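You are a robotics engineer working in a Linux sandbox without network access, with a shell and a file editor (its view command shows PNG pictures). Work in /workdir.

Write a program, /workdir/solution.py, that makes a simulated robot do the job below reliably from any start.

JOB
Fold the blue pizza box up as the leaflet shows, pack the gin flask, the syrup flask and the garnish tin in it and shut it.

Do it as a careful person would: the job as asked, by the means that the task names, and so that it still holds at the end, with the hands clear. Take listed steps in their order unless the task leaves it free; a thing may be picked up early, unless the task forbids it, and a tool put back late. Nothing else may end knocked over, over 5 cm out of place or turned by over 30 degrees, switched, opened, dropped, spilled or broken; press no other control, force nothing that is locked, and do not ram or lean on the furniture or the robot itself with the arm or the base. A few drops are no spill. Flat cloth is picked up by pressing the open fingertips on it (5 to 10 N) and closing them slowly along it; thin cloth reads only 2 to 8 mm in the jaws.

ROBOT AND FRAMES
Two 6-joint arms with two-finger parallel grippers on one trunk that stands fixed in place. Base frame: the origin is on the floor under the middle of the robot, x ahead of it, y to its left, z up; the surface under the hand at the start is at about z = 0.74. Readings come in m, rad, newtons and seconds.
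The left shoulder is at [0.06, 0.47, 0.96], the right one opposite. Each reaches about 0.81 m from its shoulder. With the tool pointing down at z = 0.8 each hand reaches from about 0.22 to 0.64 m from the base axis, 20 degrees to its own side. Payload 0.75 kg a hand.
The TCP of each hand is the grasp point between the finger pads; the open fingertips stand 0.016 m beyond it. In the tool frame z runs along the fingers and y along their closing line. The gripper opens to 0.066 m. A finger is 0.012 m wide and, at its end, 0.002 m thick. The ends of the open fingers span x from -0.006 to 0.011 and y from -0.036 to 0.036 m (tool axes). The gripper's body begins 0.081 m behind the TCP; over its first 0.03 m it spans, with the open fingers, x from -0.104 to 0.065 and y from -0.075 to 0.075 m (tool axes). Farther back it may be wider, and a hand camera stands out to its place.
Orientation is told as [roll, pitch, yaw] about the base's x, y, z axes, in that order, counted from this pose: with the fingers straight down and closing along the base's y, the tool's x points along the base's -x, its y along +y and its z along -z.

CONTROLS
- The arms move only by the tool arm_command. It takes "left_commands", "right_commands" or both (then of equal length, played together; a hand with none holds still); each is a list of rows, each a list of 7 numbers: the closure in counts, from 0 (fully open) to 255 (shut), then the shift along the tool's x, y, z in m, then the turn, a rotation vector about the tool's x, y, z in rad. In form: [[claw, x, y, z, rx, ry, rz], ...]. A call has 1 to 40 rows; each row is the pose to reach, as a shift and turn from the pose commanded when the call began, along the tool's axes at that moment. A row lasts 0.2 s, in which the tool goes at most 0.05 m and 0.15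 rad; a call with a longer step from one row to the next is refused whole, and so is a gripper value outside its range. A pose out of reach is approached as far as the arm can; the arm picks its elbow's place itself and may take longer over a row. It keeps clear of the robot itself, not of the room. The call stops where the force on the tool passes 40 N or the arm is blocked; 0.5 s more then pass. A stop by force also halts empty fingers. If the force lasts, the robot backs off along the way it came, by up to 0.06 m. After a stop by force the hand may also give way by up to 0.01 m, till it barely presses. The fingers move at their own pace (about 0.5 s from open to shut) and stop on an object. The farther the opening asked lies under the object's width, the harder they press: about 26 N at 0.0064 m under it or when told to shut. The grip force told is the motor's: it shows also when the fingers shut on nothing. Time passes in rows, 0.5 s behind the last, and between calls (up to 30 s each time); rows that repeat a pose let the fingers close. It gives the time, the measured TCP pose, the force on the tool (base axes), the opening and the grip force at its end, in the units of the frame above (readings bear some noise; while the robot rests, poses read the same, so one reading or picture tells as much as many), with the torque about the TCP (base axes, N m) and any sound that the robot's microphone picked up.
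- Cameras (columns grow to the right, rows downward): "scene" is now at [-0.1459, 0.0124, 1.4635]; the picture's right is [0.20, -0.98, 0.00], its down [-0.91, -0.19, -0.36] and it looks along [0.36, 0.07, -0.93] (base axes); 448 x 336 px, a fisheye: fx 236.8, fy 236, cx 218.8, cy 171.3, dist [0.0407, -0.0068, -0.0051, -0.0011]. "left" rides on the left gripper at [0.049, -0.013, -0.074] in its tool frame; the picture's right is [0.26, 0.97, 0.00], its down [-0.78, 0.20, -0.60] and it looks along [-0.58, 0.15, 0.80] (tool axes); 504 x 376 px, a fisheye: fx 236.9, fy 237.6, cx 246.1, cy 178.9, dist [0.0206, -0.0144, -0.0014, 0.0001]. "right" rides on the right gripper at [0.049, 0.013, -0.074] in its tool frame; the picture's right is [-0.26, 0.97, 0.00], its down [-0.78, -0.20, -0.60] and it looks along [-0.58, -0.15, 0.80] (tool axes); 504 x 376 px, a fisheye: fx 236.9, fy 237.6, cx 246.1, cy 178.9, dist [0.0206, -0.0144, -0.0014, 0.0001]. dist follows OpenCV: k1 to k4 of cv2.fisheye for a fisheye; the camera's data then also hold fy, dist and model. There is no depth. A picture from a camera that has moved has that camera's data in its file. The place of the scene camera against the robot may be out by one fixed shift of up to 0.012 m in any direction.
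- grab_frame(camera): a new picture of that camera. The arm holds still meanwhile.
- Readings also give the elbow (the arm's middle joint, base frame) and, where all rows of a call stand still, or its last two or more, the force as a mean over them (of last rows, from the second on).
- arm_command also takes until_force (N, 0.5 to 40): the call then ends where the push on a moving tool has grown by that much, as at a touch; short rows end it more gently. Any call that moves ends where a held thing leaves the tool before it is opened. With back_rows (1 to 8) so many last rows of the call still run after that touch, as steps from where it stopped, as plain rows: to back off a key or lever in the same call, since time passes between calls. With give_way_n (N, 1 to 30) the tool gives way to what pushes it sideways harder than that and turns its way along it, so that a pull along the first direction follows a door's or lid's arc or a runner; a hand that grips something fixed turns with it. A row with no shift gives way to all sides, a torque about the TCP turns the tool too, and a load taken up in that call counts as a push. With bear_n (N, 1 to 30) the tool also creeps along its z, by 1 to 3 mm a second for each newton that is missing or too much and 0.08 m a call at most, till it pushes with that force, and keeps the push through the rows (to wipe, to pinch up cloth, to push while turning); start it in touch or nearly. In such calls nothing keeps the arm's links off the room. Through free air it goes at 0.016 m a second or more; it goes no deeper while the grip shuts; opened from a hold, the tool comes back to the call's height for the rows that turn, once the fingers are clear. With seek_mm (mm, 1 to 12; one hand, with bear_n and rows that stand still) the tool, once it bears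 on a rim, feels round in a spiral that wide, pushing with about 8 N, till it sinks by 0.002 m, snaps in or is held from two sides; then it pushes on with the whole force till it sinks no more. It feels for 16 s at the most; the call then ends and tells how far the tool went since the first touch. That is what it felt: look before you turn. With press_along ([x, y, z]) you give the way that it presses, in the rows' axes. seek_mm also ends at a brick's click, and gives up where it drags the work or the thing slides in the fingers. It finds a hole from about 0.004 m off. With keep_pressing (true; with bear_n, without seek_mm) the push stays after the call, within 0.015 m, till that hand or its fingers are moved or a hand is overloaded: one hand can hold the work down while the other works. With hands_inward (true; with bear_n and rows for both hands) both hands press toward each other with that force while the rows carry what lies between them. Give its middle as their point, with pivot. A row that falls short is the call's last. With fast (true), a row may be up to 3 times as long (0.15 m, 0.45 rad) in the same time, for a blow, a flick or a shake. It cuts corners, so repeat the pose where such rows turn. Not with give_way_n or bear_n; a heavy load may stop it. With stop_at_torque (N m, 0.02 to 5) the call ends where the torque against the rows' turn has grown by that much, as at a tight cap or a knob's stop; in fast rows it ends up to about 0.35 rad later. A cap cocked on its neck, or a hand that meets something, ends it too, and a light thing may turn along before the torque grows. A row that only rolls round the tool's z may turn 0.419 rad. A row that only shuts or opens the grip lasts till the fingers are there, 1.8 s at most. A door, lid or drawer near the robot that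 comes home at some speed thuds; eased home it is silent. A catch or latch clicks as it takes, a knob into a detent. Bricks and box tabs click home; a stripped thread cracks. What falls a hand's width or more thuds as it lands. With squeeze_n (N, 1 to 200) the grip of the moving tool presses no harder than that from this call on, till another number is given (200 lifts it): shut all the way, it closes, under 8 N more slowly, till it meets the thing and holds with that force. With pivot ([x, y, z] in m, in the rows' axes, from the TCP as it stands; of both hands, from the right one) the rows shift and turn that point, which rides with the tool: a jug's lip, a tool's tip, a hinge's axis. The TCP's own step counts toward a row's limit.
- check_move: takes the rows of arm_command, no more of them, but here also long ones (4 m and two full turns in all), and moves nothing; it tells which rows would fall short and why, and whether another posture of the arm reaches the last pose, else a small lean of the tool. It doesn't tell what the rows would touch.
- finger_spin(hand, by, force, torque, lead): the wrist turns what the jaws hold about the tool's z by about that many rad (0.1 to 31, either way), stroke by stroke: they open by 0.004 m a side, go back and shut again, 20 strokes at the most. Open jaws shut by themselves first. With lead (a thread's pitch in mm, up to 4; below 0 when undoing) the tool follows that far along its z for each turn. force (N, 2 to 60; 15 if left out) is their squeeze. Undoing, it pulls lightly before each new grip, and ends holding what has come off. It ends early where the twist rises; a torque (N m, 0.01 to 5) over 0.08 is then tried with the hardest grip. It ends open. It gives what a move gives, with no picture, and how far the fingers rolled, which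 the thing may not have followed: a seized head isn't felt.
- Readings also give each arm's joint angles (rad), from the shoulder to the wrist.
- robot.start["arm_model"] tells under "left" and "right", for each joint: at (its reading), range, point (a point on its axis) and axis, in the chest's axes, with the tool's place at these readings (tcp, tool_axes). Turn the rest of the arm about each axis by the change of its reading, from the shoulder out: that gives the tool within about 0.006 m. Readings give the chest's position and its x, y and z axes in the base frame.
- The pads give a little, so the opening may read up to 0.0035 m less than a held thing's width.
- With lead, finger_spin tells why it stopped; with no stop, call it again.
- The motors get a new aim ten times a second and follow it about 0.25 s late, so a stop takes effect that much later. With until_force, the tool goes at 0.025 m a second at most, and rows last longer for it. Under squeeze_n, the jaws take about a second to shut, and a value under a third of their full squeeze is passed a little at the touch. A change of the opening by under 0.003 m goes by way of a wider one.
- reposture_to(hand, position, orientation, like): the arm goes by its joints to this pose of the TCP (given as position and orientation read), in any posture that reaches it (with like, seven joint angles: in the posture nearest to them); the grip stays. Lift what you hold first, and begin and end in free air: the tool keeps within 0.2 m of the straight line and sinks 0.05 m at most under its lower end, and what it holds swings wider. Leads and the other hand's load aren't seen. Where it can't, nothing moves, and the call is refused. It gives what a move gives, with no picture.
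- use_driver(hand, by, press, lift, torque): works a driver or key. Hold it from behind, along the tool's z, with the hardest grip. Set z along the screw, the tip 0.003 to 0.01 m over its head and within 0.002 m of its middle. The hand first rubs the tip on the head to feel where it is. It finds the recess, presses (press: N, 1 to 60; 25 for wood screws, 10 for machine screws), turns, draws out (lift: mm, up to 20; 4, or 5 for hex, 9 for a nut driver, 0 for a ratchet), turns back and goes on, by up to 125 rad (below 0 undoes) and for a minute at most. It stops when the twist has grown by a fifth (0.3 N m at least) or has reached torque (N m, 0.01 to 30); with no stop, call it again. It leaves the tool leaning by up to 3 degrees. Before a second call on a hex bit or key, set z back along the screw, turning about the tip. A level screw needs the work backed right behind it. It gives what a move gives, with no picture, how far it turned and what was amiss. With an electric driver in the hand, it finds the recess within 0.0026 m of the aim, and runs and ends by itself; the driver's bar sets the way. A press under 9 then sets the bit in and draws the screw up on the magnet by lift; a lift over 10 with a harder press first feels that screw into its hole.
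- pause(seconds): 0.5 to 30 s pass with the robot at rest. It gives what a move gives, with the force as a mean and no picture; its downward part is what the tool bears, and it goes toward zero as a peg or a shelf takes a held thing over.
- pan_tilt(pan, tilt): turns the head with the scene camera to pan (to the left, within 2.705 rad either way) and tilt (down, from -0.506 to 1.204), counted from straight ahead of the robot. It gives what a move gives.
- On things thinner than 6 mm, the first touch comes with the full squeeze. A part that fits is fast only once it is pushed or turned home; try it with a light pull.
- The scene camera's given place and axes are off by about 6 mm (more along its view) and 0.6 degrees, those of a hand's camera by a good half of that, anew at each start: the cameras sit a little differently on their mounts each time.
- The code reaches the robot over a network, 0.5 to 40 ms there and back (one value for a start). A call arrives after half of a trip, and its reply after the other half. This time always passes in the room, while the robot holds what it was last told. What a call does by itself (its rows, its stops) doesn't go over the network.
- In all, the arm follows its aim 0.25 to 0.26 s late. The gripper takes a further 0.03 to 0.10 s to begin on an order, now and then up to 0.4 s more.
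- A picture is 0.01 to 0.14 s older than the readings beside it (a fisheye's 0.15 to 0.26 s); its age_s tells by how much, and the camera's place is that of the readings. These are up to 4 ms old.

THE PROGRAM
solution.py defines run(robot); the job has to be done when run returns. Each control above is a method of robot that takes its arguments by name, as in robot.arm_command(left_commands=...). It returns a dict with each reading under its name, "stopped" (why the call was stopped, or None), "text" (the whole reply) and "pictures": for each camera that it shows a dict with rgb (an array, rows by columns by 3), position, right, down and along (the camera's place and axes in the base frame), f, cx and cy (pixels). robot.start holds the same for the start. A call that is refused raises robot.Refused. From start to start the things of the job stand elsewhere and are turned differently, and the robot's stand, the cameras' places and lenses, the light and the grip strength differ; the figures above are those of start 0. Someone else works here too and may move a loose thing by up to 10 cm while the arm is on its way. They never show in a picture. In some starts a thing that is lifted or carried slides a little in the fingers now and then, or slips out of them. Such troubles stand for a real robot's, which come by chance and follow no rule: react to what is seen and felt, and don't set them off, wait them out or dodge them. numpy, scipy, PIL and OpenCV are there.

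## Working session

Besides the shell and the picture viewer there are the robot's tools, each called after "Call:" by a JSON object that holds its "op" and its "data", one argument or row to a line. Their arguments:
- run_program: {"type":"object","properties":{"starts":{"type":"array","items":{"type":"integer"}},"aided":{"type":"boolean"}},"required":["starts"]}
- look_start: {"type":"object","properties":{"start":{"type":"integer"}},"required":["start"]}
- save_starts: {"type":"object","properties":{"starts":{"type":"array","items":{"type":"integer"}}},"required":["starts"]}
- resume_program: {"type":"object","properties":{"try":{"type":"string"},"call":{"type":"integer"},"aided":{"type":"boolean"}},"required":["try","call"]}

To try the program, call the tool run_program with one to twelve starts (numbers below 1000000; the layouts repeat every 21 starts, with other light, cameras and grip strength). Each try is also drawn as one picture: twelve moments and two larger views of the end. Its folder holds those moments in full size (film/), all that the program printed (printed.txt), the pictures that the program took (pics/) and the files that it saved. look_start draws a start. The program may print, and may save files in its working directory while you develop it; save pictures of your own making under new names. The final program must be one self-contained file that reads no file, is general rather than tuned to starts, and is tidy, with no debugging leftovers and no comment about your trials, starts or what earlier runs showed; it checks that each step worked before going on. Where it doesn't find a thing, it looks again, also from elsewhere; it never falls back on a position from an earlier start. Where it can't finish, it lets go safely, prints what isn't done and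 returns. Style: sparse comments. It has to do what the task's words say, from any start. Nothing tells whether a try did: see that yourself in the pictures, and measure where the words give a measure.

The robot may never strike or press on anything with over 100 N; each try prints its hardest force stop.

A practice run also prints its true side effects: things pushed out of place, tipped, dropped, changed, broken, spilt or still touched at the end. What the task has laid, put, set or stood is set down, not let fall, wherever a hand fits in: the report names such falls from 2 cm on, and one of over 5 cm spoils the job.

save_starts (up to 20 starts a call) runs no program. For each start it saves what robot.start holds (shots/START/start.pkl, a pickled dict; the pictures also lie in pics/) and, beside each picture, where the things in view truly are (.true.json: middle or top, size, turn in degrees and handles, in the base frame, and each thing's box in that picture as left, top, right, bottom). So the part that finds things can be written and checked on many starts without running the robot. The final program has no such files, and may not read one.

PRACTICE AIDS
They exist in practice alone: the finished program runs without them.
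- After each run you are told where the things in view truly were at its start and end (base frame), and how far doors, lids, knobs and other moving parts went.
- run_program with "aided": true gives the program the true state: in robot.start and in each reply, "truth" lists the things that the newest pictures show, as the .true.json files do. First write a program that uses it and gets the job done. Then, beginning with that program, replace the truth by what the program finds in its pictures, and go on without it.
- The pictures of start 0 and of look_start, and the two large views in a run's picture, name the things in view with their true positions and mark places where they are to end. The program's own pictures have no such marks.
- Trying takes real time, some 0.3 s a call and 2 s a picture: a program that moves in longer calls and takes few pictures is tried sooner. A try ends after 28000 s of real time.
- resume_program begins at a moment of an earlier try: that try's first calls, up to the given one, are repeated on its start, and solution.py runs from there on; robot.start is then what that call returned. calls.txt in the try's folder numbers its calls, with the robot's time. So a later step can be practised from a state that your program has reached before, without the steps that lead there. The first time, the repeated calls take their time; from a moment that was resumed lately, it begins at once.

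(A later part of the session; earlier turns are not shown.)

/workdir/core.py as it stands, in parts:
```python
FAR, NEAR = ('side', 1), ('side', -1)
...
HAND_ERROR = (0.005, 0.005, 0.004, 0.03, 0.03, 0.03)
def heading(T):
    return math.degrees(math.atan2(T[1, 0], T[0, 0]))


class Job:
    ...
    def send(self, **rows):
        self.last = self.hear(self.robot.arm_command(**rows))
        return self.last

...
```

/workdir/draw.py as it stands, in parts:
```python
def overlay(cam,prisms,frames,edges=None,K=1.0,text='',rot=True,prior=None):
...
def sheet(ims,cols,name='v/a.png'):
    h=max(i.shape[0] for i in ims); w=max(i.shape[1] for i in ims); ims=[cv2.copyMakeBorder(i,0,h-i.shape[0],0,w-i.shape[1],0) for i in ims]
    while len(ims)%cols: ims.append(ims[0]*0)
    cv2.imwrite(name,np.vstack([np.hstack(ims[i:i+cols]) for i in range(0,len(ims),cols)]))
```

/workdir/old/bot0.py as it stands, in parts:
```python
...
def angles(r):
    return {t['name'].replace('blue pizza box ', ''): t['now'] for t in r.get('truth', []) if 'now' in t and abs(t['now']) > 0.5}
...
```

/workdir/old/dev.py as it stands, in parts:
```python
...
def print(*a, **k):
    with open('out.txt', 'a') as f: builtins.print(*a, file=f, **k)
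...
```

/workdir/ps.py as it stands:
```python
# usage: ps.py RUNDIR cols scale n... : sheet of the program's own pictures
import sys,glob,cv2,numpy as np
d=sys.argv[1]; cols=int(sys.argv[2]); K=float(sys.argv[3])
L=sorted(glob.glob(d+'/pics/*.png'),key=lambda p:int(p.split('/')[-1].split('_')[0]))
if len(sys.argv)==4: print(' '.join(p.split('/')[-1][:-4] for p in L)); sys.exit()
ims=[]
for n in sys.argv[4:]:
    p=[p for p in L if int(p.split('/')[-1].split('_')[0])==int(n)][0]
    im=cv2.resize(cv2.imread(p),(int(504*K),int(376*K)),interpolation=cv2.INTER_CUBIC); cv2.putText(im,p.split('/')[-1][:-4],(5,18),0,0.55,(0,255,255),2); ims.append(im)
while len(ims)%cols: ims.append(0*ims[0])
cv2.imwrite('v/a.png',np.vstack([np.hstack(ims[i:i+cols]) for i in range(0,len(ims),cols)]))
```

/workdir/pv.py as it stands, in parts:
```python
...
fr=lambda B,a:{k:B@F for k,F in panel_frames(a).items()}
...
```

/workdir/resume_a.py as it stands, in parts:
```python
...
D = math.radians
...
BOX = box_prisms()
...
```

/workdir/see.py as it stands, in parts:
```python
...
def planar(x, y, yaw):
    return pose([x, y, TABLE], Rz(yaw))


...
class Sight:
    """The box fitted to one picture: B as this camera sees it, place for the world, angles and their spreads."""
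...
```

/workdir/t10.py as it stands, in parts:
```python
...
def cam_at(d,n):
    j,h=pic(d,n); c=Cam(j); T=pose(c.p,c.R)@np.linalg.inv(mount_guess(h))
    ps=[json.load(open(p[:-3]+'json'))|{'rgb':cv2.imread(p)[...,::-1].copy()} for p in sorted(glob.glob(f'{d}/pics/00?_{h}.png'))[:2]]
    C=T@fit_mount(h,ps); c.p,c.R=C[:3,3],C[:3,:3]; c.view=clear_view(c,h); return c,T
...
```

```bash
cd /workdir; python3 ps.py runs/101_start2031 3 1 | cut -c1-1100; sed -n 1,232p fold.py
```

```text
000_scene 000_left 000_right 004_left 005_right 008_scene 012_right 014_scene 015_scene 016_scene 020_right 039_right 044_left 061_scene 062_scene 066_left 083_left 086_left 103_left 108_right 125_right 130_right 144_scene 145_scene 148_left 164_left 169_right 179_scene 183_left 194_right 217_right 239_right 249_right 252_scene 253_scene 256_left 271_left 275_right 283_scene 284_scene 285_scene 286_scene 289_left 304_left 308_right 315_scene 316_scene 317_scene 318_scene 321_left 337_left 341_right 348_scene 349_scene 350_scene 351_scene 354_left 370_left 375_right 382_scene 383_scene 384_scene 385_scene 388_left 402_left 407_right 414_scene 415_scene 416_scene 417_scene 420_left 434_left 439_right 446_scene 447_scene 448_scene 449_scene 452_left 468_left 473_right 480_scene 481_scene 482_scene 483_scene 486_left 500_left 504_right


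# Where both arms reach the box best for each fold: x, y and turn. The box's own x points to its far side, its y to its front.
FLAT = 0.36, -0.14, -5
NEAR_PLACE = 0.415, -0.115, -8
EAR_PLACE = 0.36, -0.125, 0
FRONT_PLACE = 0.36, -0.108, 3
LID_PLACE = 0.36, -0.035, 0


def station(place):
    return planar(place[0], place[1], D(place[2]))


def is_at(g, place, within=0.015, turned=7):
    d, a = apart(g.B, station(place))
    return d < within and a < D(turned)


def leaning(g, a, x, y, lean):
    v = apply(np.linalg.inv(g.B), shoulder(a.h))[:2] - np.array([x, y]) / 1000
    return aim(math.degrees(math.atan2(v[1], v[0])) - math.copysign(72, lean), 0, lean)


def press(g, a, x, y, R, force=20, opening=OPEN, z=3):
    a.finger(0)
    a.go(g.B @ hand([x, y, z + 37], R), OPEN, 0.04)
    B = g.look(a, needed=False)
    a.move(B @ hand([x, y, z + 17], R), opening=opening)
    a.settle(B @ hand([x, y, z + 9], R), 0.004)
    a.move(B @ hand([x, y, z + 2], R), step=0.004)
    a.move(a.want, push=(0, 0, -force - 3))
    a.rest()


def touch(g, a, goal, wanted):
    """Where and how the hand best presses on the blank, near y = wanted, to slide it to the goal."""
    H = cv2.dilate(g.room, np.ones((9, 9)))

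    def cost(way):
        ends = [B @ hand([*way[:2], 0], way[2]) for B in (g.B, goal)]
        borne = all(g.table[spots(apply(T, [[0, 0.04, 0], [0, -0.04, 0]]))].all() for T in ends)
        free = borne and all(clearance(H, up(0.008) @ T, OPEN) > 0 for T in ends)
        return sum(effort(a.h, T) for T in ends) + abs(way[1] - wanted) / 100 + abs(way[0]) / 100 if free else math.inf

    if a is g.right:
        ways = itertools.product((-45, 0, 45), (-240, -180, -120, -70, -30), (aim(0), aim(180)))
    else:
        ways = [(x, y, leaning(g, a, x, y, lean)) for x, y, lean in itertools.product((-45, 0, 45), (60, 120, 175), (20, 30, 38))]
    best = min(ways, key=cost)
    return best if cost(best) < math.inf else None


def drag(g):
    """Slides the flat blank to its working place under the pressed fingertips; it takes both hands to turn it."""
    turn = apart(g.B, station(FLAT))[1]
    goal = blend(g.B, station(FLAT), min(1, D(45) / max(turn, 1e-6)))
    touches = {g.right: touch(g, g.right, goal, -240), g.left: touch(g, g.left, goal, 175)}
    if turn < D(4) or not all(touches.values()):
        goal = pose(station(FLAT)[:3, 3], g.B[:3, :3])
        touches = {g.right: touch(g, g.right, goal, -70)}
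    if not all(touches.values()):
        raise Failed('the blank is out of reach')
    for a, way in touches.items():
        press(g, a, *way, 13)
    legs = {}
    for a in touches:
        way = [up(-0.006 * (a is g.right)) @ blend(g.B, goal, k / 6) @ np.linalg.inv(g.B) @ a.want for k in range(1, 7)]
        ahead = (way[-1] - a.want)[:3, 3]
        legs[a] = way, 7 * ahead / (np.linalg.norm(ahead) + 0.005) - [0, 0, 13]
    together(legs, 0.006)
    g.B = goal
    for a in touches:
        a.rise()
    g.park()
    g.watch(0.25)


def ready(g):
    q = ik('right', g.B @ hand([155, -20, 0], aim(0, -20), 30))
    return is_at(g, FLAT, 0.02, 8) and q is not None and q[1] < HIGH[1]


def take_wall(g, y):
    a = g.right
    H = lambda z: hand([91.5 + 24 * cos(g.angles[FAR]), y, z], aim(0))
    a.finger(0)
    a.go(g.B @ H(72), 0.04)
    B = g.look(a)
    a.move(B @ H(24), step=0.01)
    a.pinch()
    return a.want


def slide(g, a, place):
    """Moves the box, held by a wall, to the place."""
    M = station(place) @ np.linalg.inv(g.B)
    a.move(up(0.003) @ a.want, up(0.003) @ M @ a.want, M @ a.want, step=0.008, turn=0.04)
    g.B = station(place)


def bring(g, place):
    if not is_at(g, place, 0.012, 5):
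        g.park(g.left)
        take_wall(g, -50)
        slide(g, g.right, place)
        g.right.jaws(0.03)
        g.right.rise(0.05)


def crack(g, part, place, then):
    """Starts a stiff crease: one hand pins the panel by its hinge while the other tips the base up by the far wall."""
    a, pin = g.right, g.left
    g.park(pin)
    take_wall(g, -50 if part == NEAR else -45)
    slide(g, a, place)
    B, held = g.B, np.linalg.inv(g.B) @ a.want
    if part == NEAR:
        press(g, pin, -106, 20, aim(180, 0, -22), opening=0.004)
        turn, most, rest = lambda t: twist([0, 0, 0, 0, -D(t), 0], [-0.0915, 0, 0]), 42, 18
    else:
        press(g, pin, 0, 111, aim(180, 0, -25), opening=0.004)
        turn, most, rest = lambda t: twist([0, 0, 0, -D(t), 0, 0], [0, 0.0965, 0]), 36, 15
    tip = apply(held, a.spot)
    arc = lambda t: B @ hand(apply(turn(t), tip) * 1000, turn(t / 2 if part == NEAR else t * 0.3)[:3, :3] @ aim(0))
    g.expect({part: rest}, {part: 0}, doubt=5)
    a.move(*map(arc, range(6, most + 1, 6)), step=0.012)
    g.pause(6)
    a.move(*map(arc, range(most - 6, 17, -6)), step=0.012)
    pin.rise(0.07)
    g.park(pin)
    a.move(*map(arc, (12, 6, 0)), step=0.012)
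    g.B = B
    if then != place:
        slide(g, a, then)
    a.jaws(0.03)
    a.rise(0.05)
    a.go(g.B @ (hand([-120, -20, 70], aim(180, 0, 0)) if part == NEAR else hand([0, 110, 110], aim(0, 0, -25))), OPEN)
    g.look(a)


def scoop(g, a, E):
    """Works a fingertip against the flat side's cut edge and lifts it by friction, feeling for a slip."""
    H = lambda t, lean, out, dz: B @ E @ hand([51.3 * cos(t) + out, 0, 51.3 * sin(t) + dz + 3 * sin(lean)], aim(0, -lean), 30)
    F = lambda inward, lift: (B @ E)[:3, :3] @ [-inward, 0, lift]
    stages = (2, 12, 0, 10, 0), (6, 18, 0, 10, 1), (12, 20, 0, 10, 2), (20, 20, 0, 10, 1), (32, 18, 1, 9, 0), (45, 12, 3, 7, 0)
    for _ in range(4):
        B = g.B
        a.go(H(0, 2, 8, 30), 0.06, 0.03)
        a.settle(H(0, 2, 7, 12))
        B = g.look(a)
        if g.angles[FAR] > 8:
            return None
        a.move(H(0, 2, 5, 4), H(0, 2, 5, -2), step=0.004, push=[F(0, 0), F(0, -4)])
        B = B @ up(a.tip(B)[2] / 1000)
        for k in range(2):
            a.move(H(0, 2 + 2 * k, -1, -1), step=0.003, push=F(11, -5))
            a.move(H(0, 20, -1, -1), turn=0.04, push=F(11, -6))
            a.move(H(0, 20, 3, -1), H(0, 4 + 3 * k, 4, -1), step=0.003, turn=0.05, push=F(-2, -4))
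        a.move(H(0, 7, -1, -1), step=0.003, push=F(12, -5))
        more = 2
        for t, lean, deep, push, lift in stages:
            a.move(H(t, lean, -1, -deep), push=F(push + more, lift), step=0.003, turn=0.05)
            felt = 2 * a.squeeze()
            if felt < 0.15 * push:
                break
            more = np.clip(more + 0.8 * (push - felt), -3, 8) if push > 9 else more / 2
        else:
            a.move(H(60, 8, -1, -4), H(75, 4, 0, -10), push=[F(7, 0), F(5, 0)], step=0.004)
            return B
        a.rise(0.01)
        g.expect({FAR: 0}, {FAR: max(0, t / 2 - 5)}, doubt=4)
    raise Failed('the side slips off the fingertip')


def fold_side(g, s):
    """Folds the side far past upright and holds it there, so that it springs back to a right angle."""
    a, pin, part = g.right, g.left, ('side', s)
    if s < 0:
        bring(g, NEAR_PLACE)
    elif g.angles[part] <= 8 and not ready(g):
        drag(g)
    a.go(g.B @ hand([110 * s, -80, 80], aim(90 - 90 * s)), OPEN)
    if s > 0:
        press(g, pin, -45, 0, leaning(g, pin, -45, 0, -35))
    else:
        press(g, pin, 18, 15, aim(198, 0, -33), opening=0.046)
    E = pose([0.0915 * s, -0.02, 0], Rz(D(90 - 90 * s)))
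    H = lambda t, lean, out, dz: B @ E @ hand([51.3 * cos(t) + out, 0, 51.3 * sin(t) + dz], aim(0, -lean), 30)
    F = lambda inward, lift: (B @ E)[:3, :3] @ [-inward, 0, lift]
    a.finger(30)
    B = scoop(g, a, E) if s > 0 and g.angles[part] <= 8 else None
    if B is None:
        B = g.B
        a.go(H(g.angles[part], 5, 8, 20), 0.06)
        B, t0 = g.look(a), g.angles[part]
        deep = min(12, 51.3 * sin(t0) - 1)
        a.move(H(t0, 5, 8, -deep), H(t0, 8, -1, -deep), push=[F(0, 0), F(3, 0)], step=0.005)
        a.move(*[H(t, 8 if t < 65 else 4, -1, -10) for t in np.linspace(t0, max(t0, 75), 6)[1:]], push=F(4, 0.5), step=0.004)
    g.expect({part: 92}, {part: 70}, {part: 40}, {part: 10})
    for e in 1, -1:
        g.angles['ear', s, e], g.doubt['ear', s, e] = -28, 14
    r = lambda t: 36 + max(0, t - 100) / 9
    arc = lambda t: B @ E @ hand([r(t) * cos(t) + 1.5 * sin(t), -25 * s, r(t) * sin(t) + 1.5 - 1.5 * cos(t)], aim(0, 0, 6 - 6 * s), 14)
    a.move(arc(90), opening=0.028, push=F(5, 0), step=0.005)
    a.finger(14)
    for way, step in ((100, 110, 120), 0.006), ((128, 136, 143, 149, 155), 0.0025):
        a.move(*map(arc, way), push=[F(5 * sin(t), 5 * cos(t)) for t in way], step=step, hold=8 * (way[-1] < 155))
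    g.expect({part: 135})
    B, t = g.look(a, needed=False), 155
    g.expect({part: 92}, {part: 70}, {part: 40}, {part: 10})
    for _ in range(8):
        x, _, z = a.tip(B @ E)
        reached = math.degrees(math.atan2(z - 1.5, x) + math.asin(1.5 / math.hypot(x, z - 1.5)))
        if reached > 154.5:
            break
        t += min(6, 157.5 - reached)
        a.move(arc(t), push=F(5 * sin(t), 5 * cos(t)), step=0.002, hold=3)
    a.force = a.force / 2
    a.rest()
    g.pause(12)
    a.move(*[up(-0.003 * (t < 125)) @ arc(t) for t in np.linspace(150, 80, 6)[1:]], step=0.008)
    a.rise(0.045)
    pin.rise()
    g.park(pin)
    a.go(g.B @ hand([70 * s, -20, 90], aim(90 - 90 * s)), OPEN)
    g.look(a)


EARS = [('ear', s, e) for e in (1, -1) for s in (1, -1)]
```

```bash
cd /workdir && python3 ps.py runs/101_start2031 3 1 144 169 179 183 194 217 239 249 252 275 283 308
```

```text
(no output)
```

View /workdir/v/a.png

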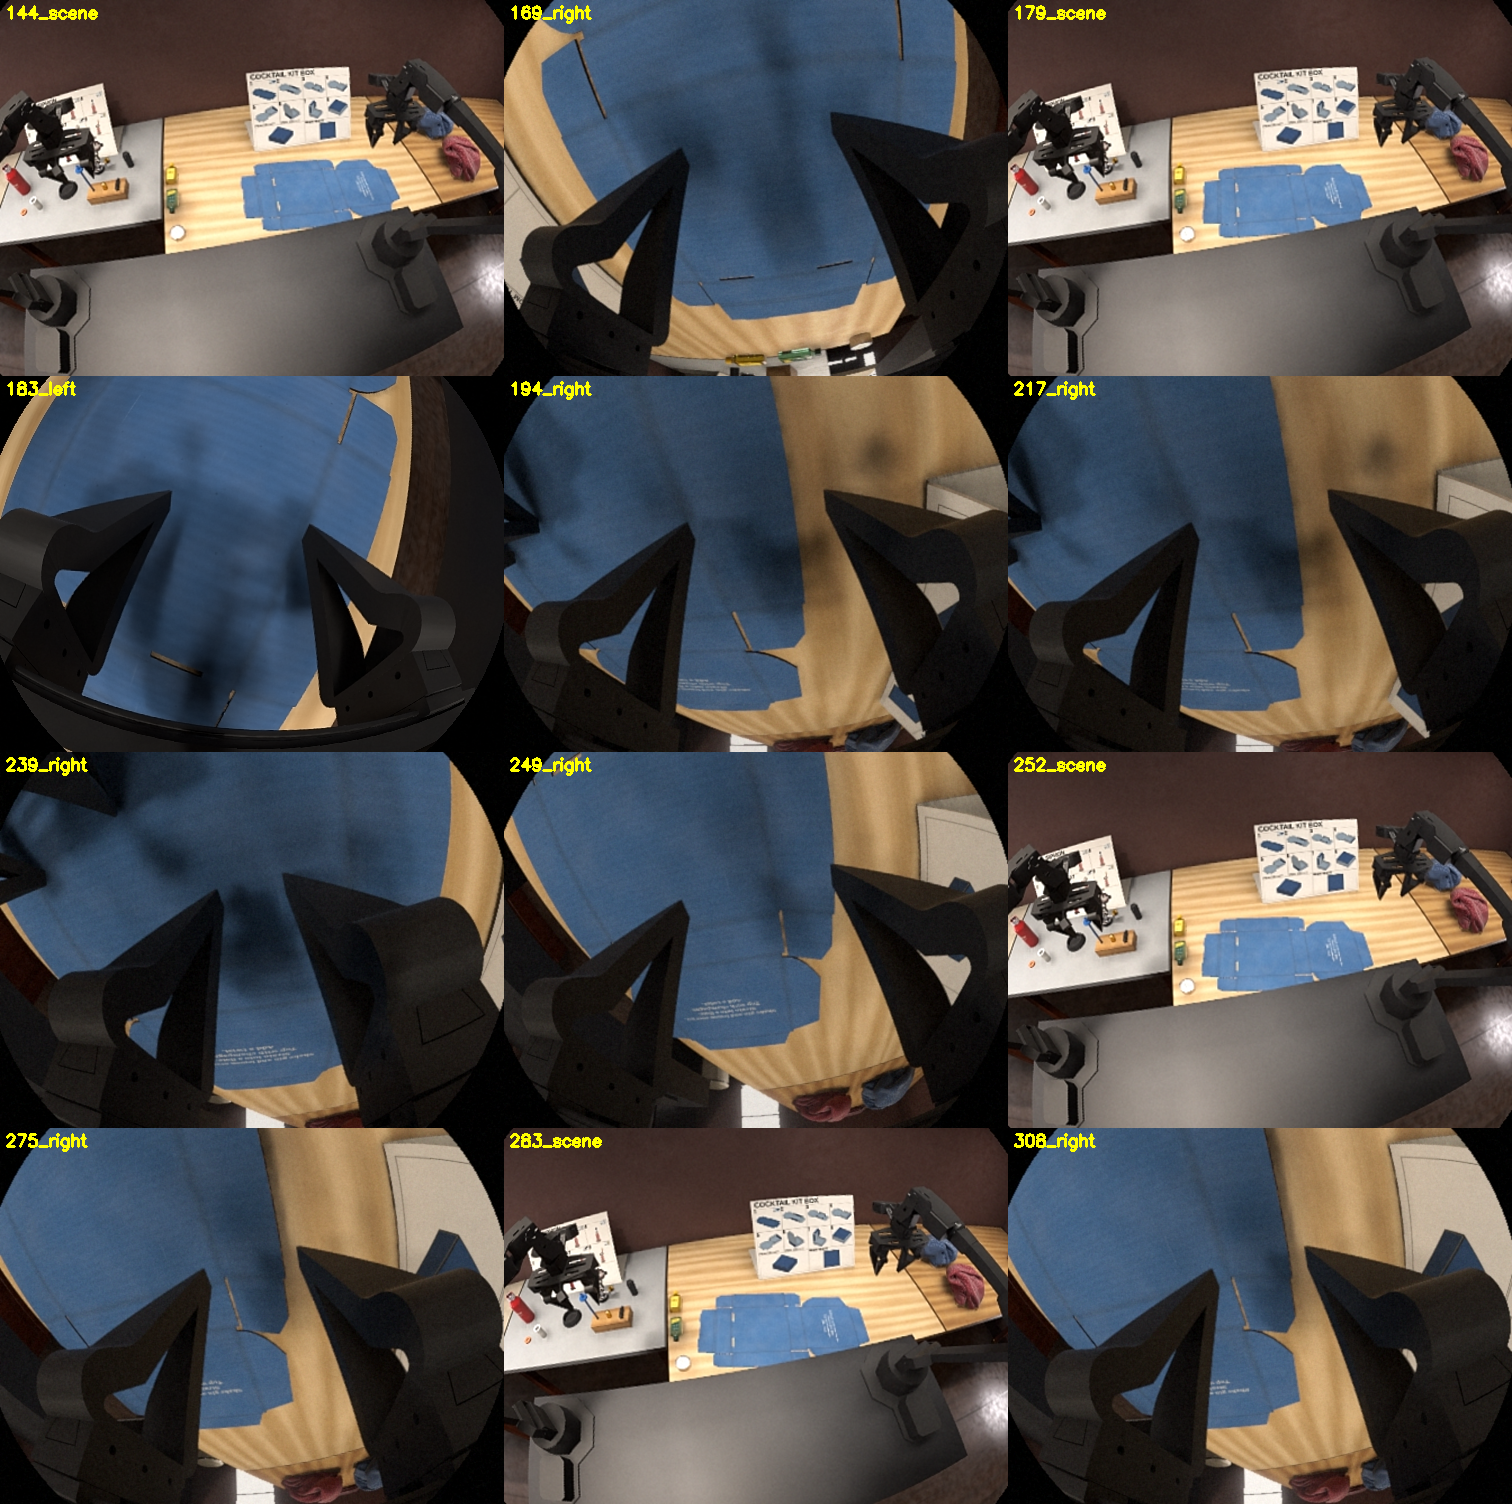

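```bash
cd /workdir && cat > t14.py <<'E'
from t10 import *
d='runs/101_start2031'; ims=[]
B=planar(0.36,-0.142,D(-9))
def go(n,opts,ears=-28,ed=14,B=B,show=True):
    c,T=cam_at(d,n); 
    for o in opts:
        ang={FAR:o,('ear',1,1):ears,('ear',1,-1):ears}; dbt={FAR:8,('ear',1,1):ed,('ear',1,-1):ed}
        s=Sight(c,B,ang,dbt,(.005,.005,.02),HAND_ERROR,T[:3,3])
        tx='%d opt%d %d/%d odd%.0f sc%.0f far%.0f+-%.1f e%.0f'%(n,o,s.found,s.shown,s.odd,s.score,s.angles[FAR],s.spread[FAR],s.angles['ear',1,-1]); print(tx,np.round(s.error*HAND_ERROR*1000),np.round(s.place[:2,3]*1000),round(heading(s.place)))
        if show: ims.append(overlay(c,BOX,fr(s.B,s.angles),s.edges,1,tx,False))
go(217,[0,10],0,1,show=False)
go(239,[135,22]); go(249,[92,70,40,10]); go(275,[92,40,15]); go(249,[40,10],0,14,show=False)
sheet(ims,3)
E
python3 t14.py; sed -n '150,232p' runs/101_start2031/calls.txt | cut -c1-60 | sed 's/arm_command/a/' | tr '\n' ';'
```

```text
217 opt0 105/107 odd3 sc101 far1+-2.5 e0 [  2.  -1.  -1.  39. -11.  -9.] [ 362. -143.] -9
217 opt10 105/107 odd4 sc100 far1+-2.0 e0 [  2.  -1.  -1.  39. -10. -10.] [ 362. -143.] -9
239 opt135 42/137 odd2 sc-8 far133+-4.0 e-37 [  1.   1.  -1.  32.   3. -20.] [ 361. -141.] -9
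239 opt22 55/77 odd2 sc42 far24+-6.6 e-28 [  1.   0.  -0.  34.  -2. -25.] [ 361. -142.] -10
249 opt92 86/155 odd3 sc48 far90+-1.5 e-31 [ -0.   2.   0.  40.  -8. -26.] [ 360. -140.] -10
249 opt70 95/107 odd20 sc69 far39+-2.8 e-16 [  1.   1.   2.  48.  -9. -33.] [ 361. -141.] -10
249 opt40 111/112 odd8 sc102 far29+-2.8 e-3 [ -0.   2.   1.  42. -12. -27.] [ 360. -140.] -10
249 opt10 113/112 odd9 sc105 far19+-5.5 e2 [ -1.   2.   0.  41. -12. -23.] [ 359. -140.] -10
275 opt92 54/170 odd4 sc-8 far92+-2.2 e-40 [  1.   1.  -1.  42.  -8. -30.] [ 361. -141.] -10
275 opt40 110/121 odd10 sc94 far26+-2.0 e-1 [  0.   1.  -0.  40. -10. -28.] [ 360. -141.] -10
275 opt15 109/120 odd8 sc96 far23+-2.2 e-0 [ -0.   1.  -1.  40.  -9. -25.] [ 360. -141.] -10
249 opt40 112/113 odd6 sc106 far28+-3.3 e-2 [ -0.   2.   1.  41. -11. -26.] [ 360. -140.] -10
249 opt10 107/108 odd3 sc103 far11+-5.5 e8 [ -1.   2.   0.  41. -12. -23.] [ 359. -140.] -10
150 220.5 s a;151 220.5 s grab_frame;152 224.5 s a;153 230.7 s a;154 231.7 s pause;155 231.7 s grab_frame;156 232.5 s a;157 233.2 s a;158 234.2 s a;159 235.9 s a;160 236.6 s a;161 238.1 s a;162 239.1 s a;163 239.8 s a;164 240.8 s pause;165 240.8 s grab_frame;166 242.6 s a;167 243.7 s a;168 245.8 s a;169 248.3 s a;170 249.7 s a;171 251.6 s a;172 253.9 s a;173 255.2 s a;174 256.2 s a;175 257.3 s a;176 258.4 s a;177 259.6 s a;178 260.9 s a;179 262.2 s a;180 263.7 s a;181 264.6 s a;182 265.3 s a;183 266.1 s a;184 266.8 s a;185 267.8 s pause;186 267.8 s grab_frame;187 269.9 s a;188 271.0 s a;189 273.1 s a;190 275.6 s a;191 276.9 s a;192 278.9 s a;193 281.2 s a;194 282.5 s a;195 283.4 s a;196 284.7 s a;197 285.8 s a;198 286.9 s a;199 288.2 s a;200 289.5 s a;201 291.7 s a;202 293.4 s a;203 296.7 s a;204 299.8 s a;205 300.9 s pause;206 300.9 s grab_frame;207 301.7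 s a;208 314.2 s pause;209 316.8 s a;210 318.1 s a;211 319.8 s a;212 325.6 s a;213 326.7 s a;214 327.7 s pause;215 327.7 s grab_frame;216 332.1 s a;217 332.1 s grab_frame;218 333.4 s grab_frame;219 337.9 s a;220 338.9 s pause;221 338.9 s grab_frame;222 340.5 s a;223 341.2 s a;224 342.9 s a;225 344.4 s a;226 345.8 s a;227 346.9 s a;228 347.6 s a;229 348.4 s a;230 349.1 s a;231 351.1 s a;232 352.4 s a;
```

View /workdir/v/a.png

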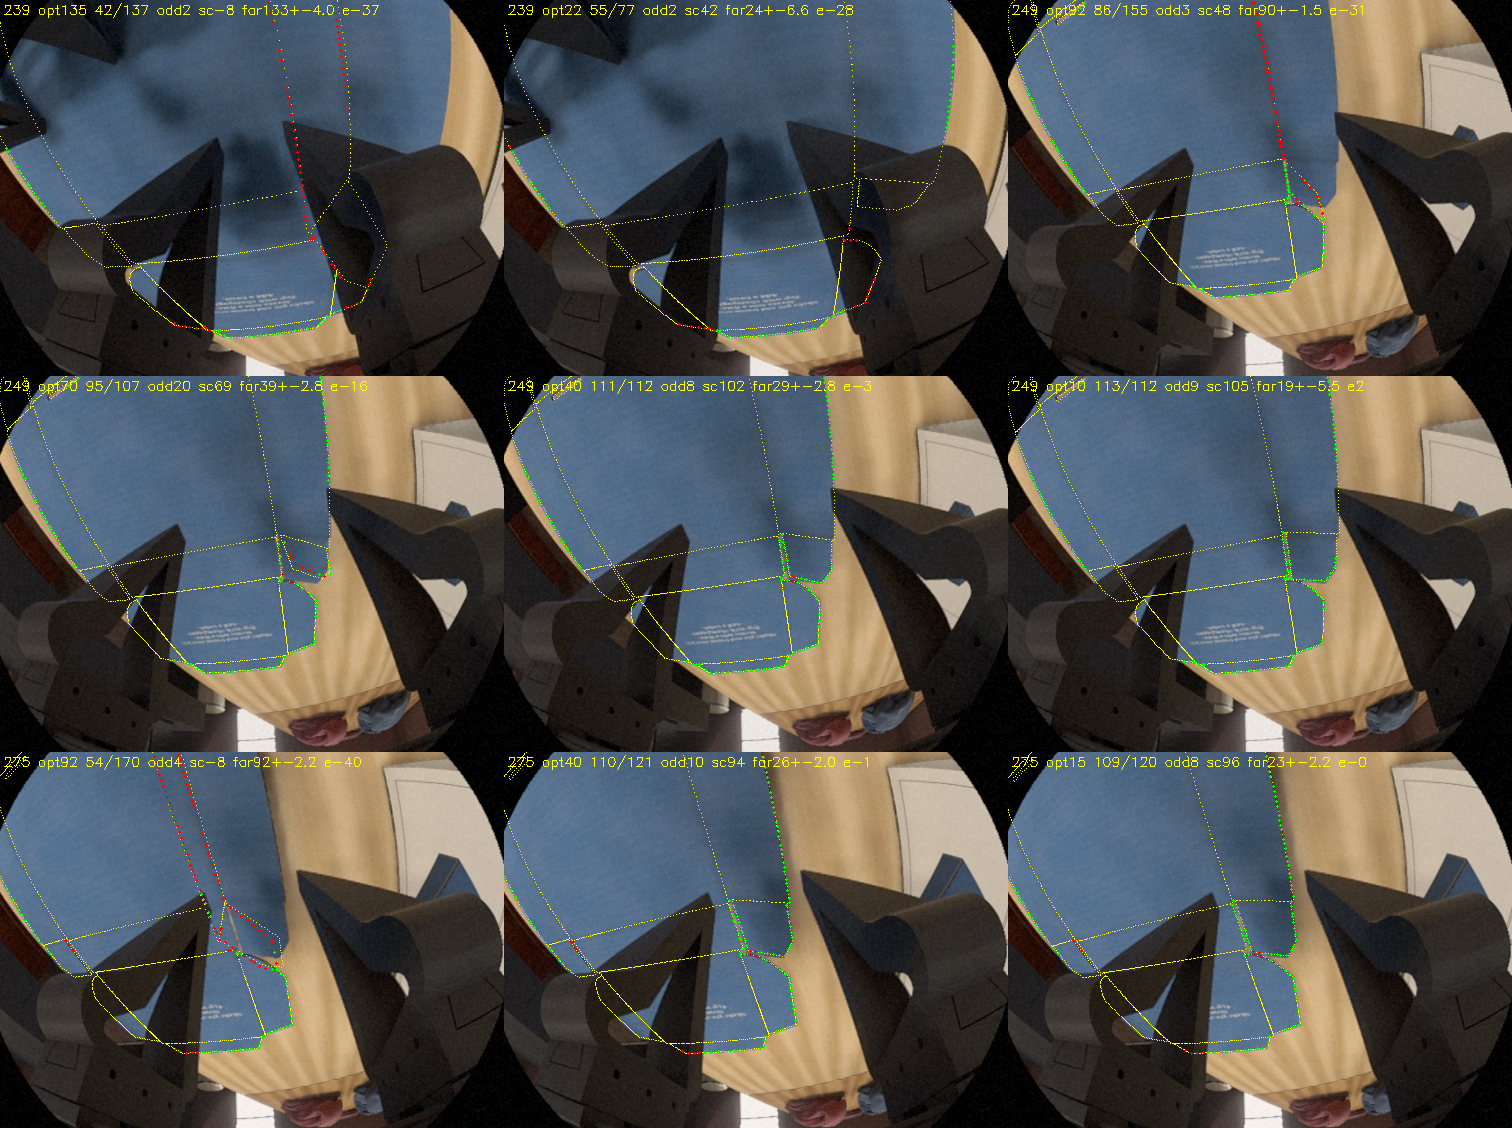

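```bash
cd /workdir && wc -l *.py | tail -40 && cat core.py
```

```text
    47 e3.py
    23 e4.py
    22 e5.py
     4 ed.py
     8 ends.py
   385 fold.py
   291 items.py
    98 kin.py
    16 lay.py
     4 lib.py
   274 lid.py
    29 m11.py
    20 m12.py
    27 m13.py
    70 main.py
    15 mk.py
   140 model.py
     8 pre.py
    11 ps.py
    23 pv.py
  2127 resume_a.py
   306 see.py
    14 sheet.py
    18 sm.py
  2022 solution.py
    22 t.py
    25 t10.py
    16 t11.py
    42 t12.py
    11 t13.py
    13 t14.py
    26 t2.py
    25 t3.py
    35 t5.py
    23 t6.py
    25 t7.py
    12 t8.py
    14 t9.py
    17 tset.py
  7380 total


FAR, NEAR = ('side', 1), ('side', -1)
VIEWS = [(-0.2, 0.95), (0.3, 1.05), (-0.6, 0.85)]
HAND_ERROR = (0.005, 0.005, 0.004, 0.03, 0.03, 0.03)


def heading(T):
    return math.degrees(math.atan2(T[1, 0], T[0, 0]))


class Job:
    """The robot, and what is known of the room, the box and the items."""

    def __init__(self, robot):
        self.robot, self.last = robot, robot.start
        self.left, self.right = Arm(self, 'left'), Arm(self, 'right')
        self.B = self.table = self.held = self.view = None
        self.angles, self.doubt, self.options = dict.fromkeys(PANELS, 0.0), {}, [{}]
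        self.items, self.laid, self.setback, self.shift, self.clicks = {}, {}, 0.0, np.zeros(3), 0
        self.room = np.full(GRID.shape[:2], 0.22, np.float32)

    def hear(self, reply):
        self.clicks += sum(line.count('click') for line in reply['text'].split('\n') if line.startswith('heard'))
        return reply

    def send(self, **rows):
        self.last = self.hear(self.robot.arm_command(**rows))
        return self.last

    def pause(self, seconds):
        self.last = self.hear(self.robot.pause(seconds=seconds))

    def frame(self, name):
        return self.hear(self.robot.grab_frame(camera=name))['pictures'][name]

    def scene(self, view=VIEWS[0]):
        if view != self.view:
            self.hear(self.robot.pan_tilt(pan=view[0], tilt=view[1]))
            self.view = view
            self.pause(0.5)
        cam = Cam(self.frame('scene'))
        cam.p, cam.view = cam.p + self.shift, clear_view(cam, 'scene')
        return cam

    def park(self, *arms):
        for a in arms or (self.left, self.right):
            if not a.parked():
                a.go(PARK[a.h], OPEN)

    def heights(self, without=None):
        H = self.room.copy()
        for option in self.options if self.B is not None else []:
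            H = np.maximum(H, box_heights(self.B, {**self.angles, **option}))
        for name, T in self.items.items():
            if name != without and name not in self.laid:
                H = np.maximum(H, np.float32(0.027 * paint([footprint(ITEMS[name], T)])))
        return H

    def expect(self, *options, doubt=8):
        """Notes the angles that the coming move may leave, the likeliest first."""
        self.options = list(options)
        self.angles.update(options[0])
        self.doubt.update(dict.fromkeys(options[0], doubt))

    def know(self, angles):
        self.angles.update(angles)
        self.options, self.doubt = [{}], {k: v for k, v in self.doubt.items() if k not in angles}

    def match(self, cam, places, slack, error, about, share, guesses=(NO_ERROR,), **kw):
        """Takes over the best fit of the box, if it is good enough; guesses are where to seek the camera's error."""
        fits, slack = [], (slack, slack, 4 * slack)
        for guess in guesses:
            for B, option in itertools.product(places, self.options):
                with contextlib.suppress(Failed):
                    fits.append(Sight(cam, B, {**self.angles, **option}, self.doubt, slack, error, about, guess, **kw))
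            best = max(fits, key=lambda s: s.score, default=None)
            if best and best.found > 0.92 * best.shown:
                break
        if best is None or best.found < max(20, share * best.shown) or best.odd > (60 if any(error) else 40):
            return None
        self.B = best.place
        if all(min(best.spread[k] for k in option) < 5 for option in self.options if option):
            self.options = [{}]
        for k in set(self.doubt) - set(self.options[0]):
            self.angles[k], self.doubt[k] = best.angles[k], max(3, best.spread[k])
        return best

    def look(self, a, needed=True, loaded=False):
        """The box's pose as this hand sees it from where it is, which takes out the arm's own error."""
        cam, about, likely = a.camera(loaded), a.read()[:3, 3], a.likely_error()
        for slack in (0.005, 0.015):
            best = self.match(cam, [self.B], slack, HAND_ERROR, about, 0.65, (NO_ERROR, likely))
            if best:
                if best.found > 0.85 * best.shown:
                    a.errors.append((a.q, best.error))
                return best.B
        if needed:
            raise Failed('the box is not where it was')
        return twist(likely * HAND_ERROR, about) @ self.B

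    def watch(self, radius=0.0, view=VIEWS[0]):
        """Fits the box to the head camera's picture, searching within the radius; tells whether it was there."""
        cam, places = self.scene(view), [self.B]
        for option in self.options if radius else []:
            places += find_box(cam, self.B, {**self.angles, **option}, [range(-48, 49, 6)], radius)
        return self.match(cam, places, 0.006, (0,) * 6, self.B[:3, 3], 0.45, gap=3, reaches=(12, 6)) is not None

    def survey(self):
        """With both arms out of the way, finds the box and the items anew."""
        self.park()
        if not any(self.watch(0.16, view) for view in VIEWS):
            raise Failed('the box is not to be seen')
        self.items = {}
        for view in VIEWS:
            self.items = {**find_items(self.scene(view), self.table, least=0.49), **self.items}
            if len(self.items) == len(ITEMS):
                return
        for x, y in ((0.33, 0.17), (0.45, 0.1)):
            self.left.go(pose([x, y, 0.93], aim(-90, 0, -10)), OPEN)
            self.items = {**find_items(self.left.camera(), self.table), **self.items}
        self.park()

    def let_go(self):
        """Opens both hands and draws them back the way their fingers point."""
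        self.held = None
        for a in self.right, self.left:
            with contextlib.suppress(Failed):
                if not a.parked():
                    if a.opening() < 0.025:
                        a.jaws(0.03)
                    a.move(a.want, up(0.004 * (a.want[2, 2] < -0.5)) @ a.want)
                    a.move(a.want @ up(-0.05 - 0.05 * (a.want[2, 2] > -0.5)), step=0.012)
        self.park()


def map_table(g, cam):
    """Notes the free table, and the heights of the robot's deck and of the leaning leaflet."""
    top, leaflet = table_top(cam, box_shapes(g.B, {}))
    depth = CELL * leaflet.cumsum(0)
    g.room = np.float32(np.where(GRID[..., 0] < 0.19, 0.11, np.minimum(0.28, 2.7 * depth)))
    g.table = top & (depth == 0)


def find_things(g):
    """Finds the blank from the head, sets the head camera right by a hand's look at it, and maps the table."""
    g.park()
    for a in g.left, g.right:
        a.mount = fit_mount(a.h, [g.robot.start['pictures'][a.h], g.frame(a.h)])
    for view in VIEWS:
        cam = g.scene(view)
        places = find_box(cam, planar(0.42, -0.1, 0), {}, (range(-90, 90, 6), range(90, 270, 6)), 0.35)
        fits = [Sight(cam, B, {}, {}, (0.008, 0.008, 0.05), (0, 0, 0.008, 0, 0, 0), B[:3, 3], gap=3, reaches=(12, 6)) for B in places]
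        g.B = max(fits, key=lambda s: s.score).place
        if max(s.found for s in fits) > 40:
            break
    a, middle = g.right, apply(g.B, [0, -0.06, 0])
    a.go(pose([np.clip(middle[0], 0.32, 0.42), middle[1], TABLE + 0.15], aim(0)), OPEN)
    near_by = g.match(a.camera(), [s.place for s in fits], 0.018, HAND_ERROR, a.read()[:3, 3], 0.65)
    if not near_by:
        raise Failed('the blank is not to be seen')
    g.shift += g.B[:3, 3] - min(fits, key=lambda s: apart(s.place, g.B)[1]).B[:3, 3]
    g.park()
    map_table(g, g.scene())
    g.survey()
```

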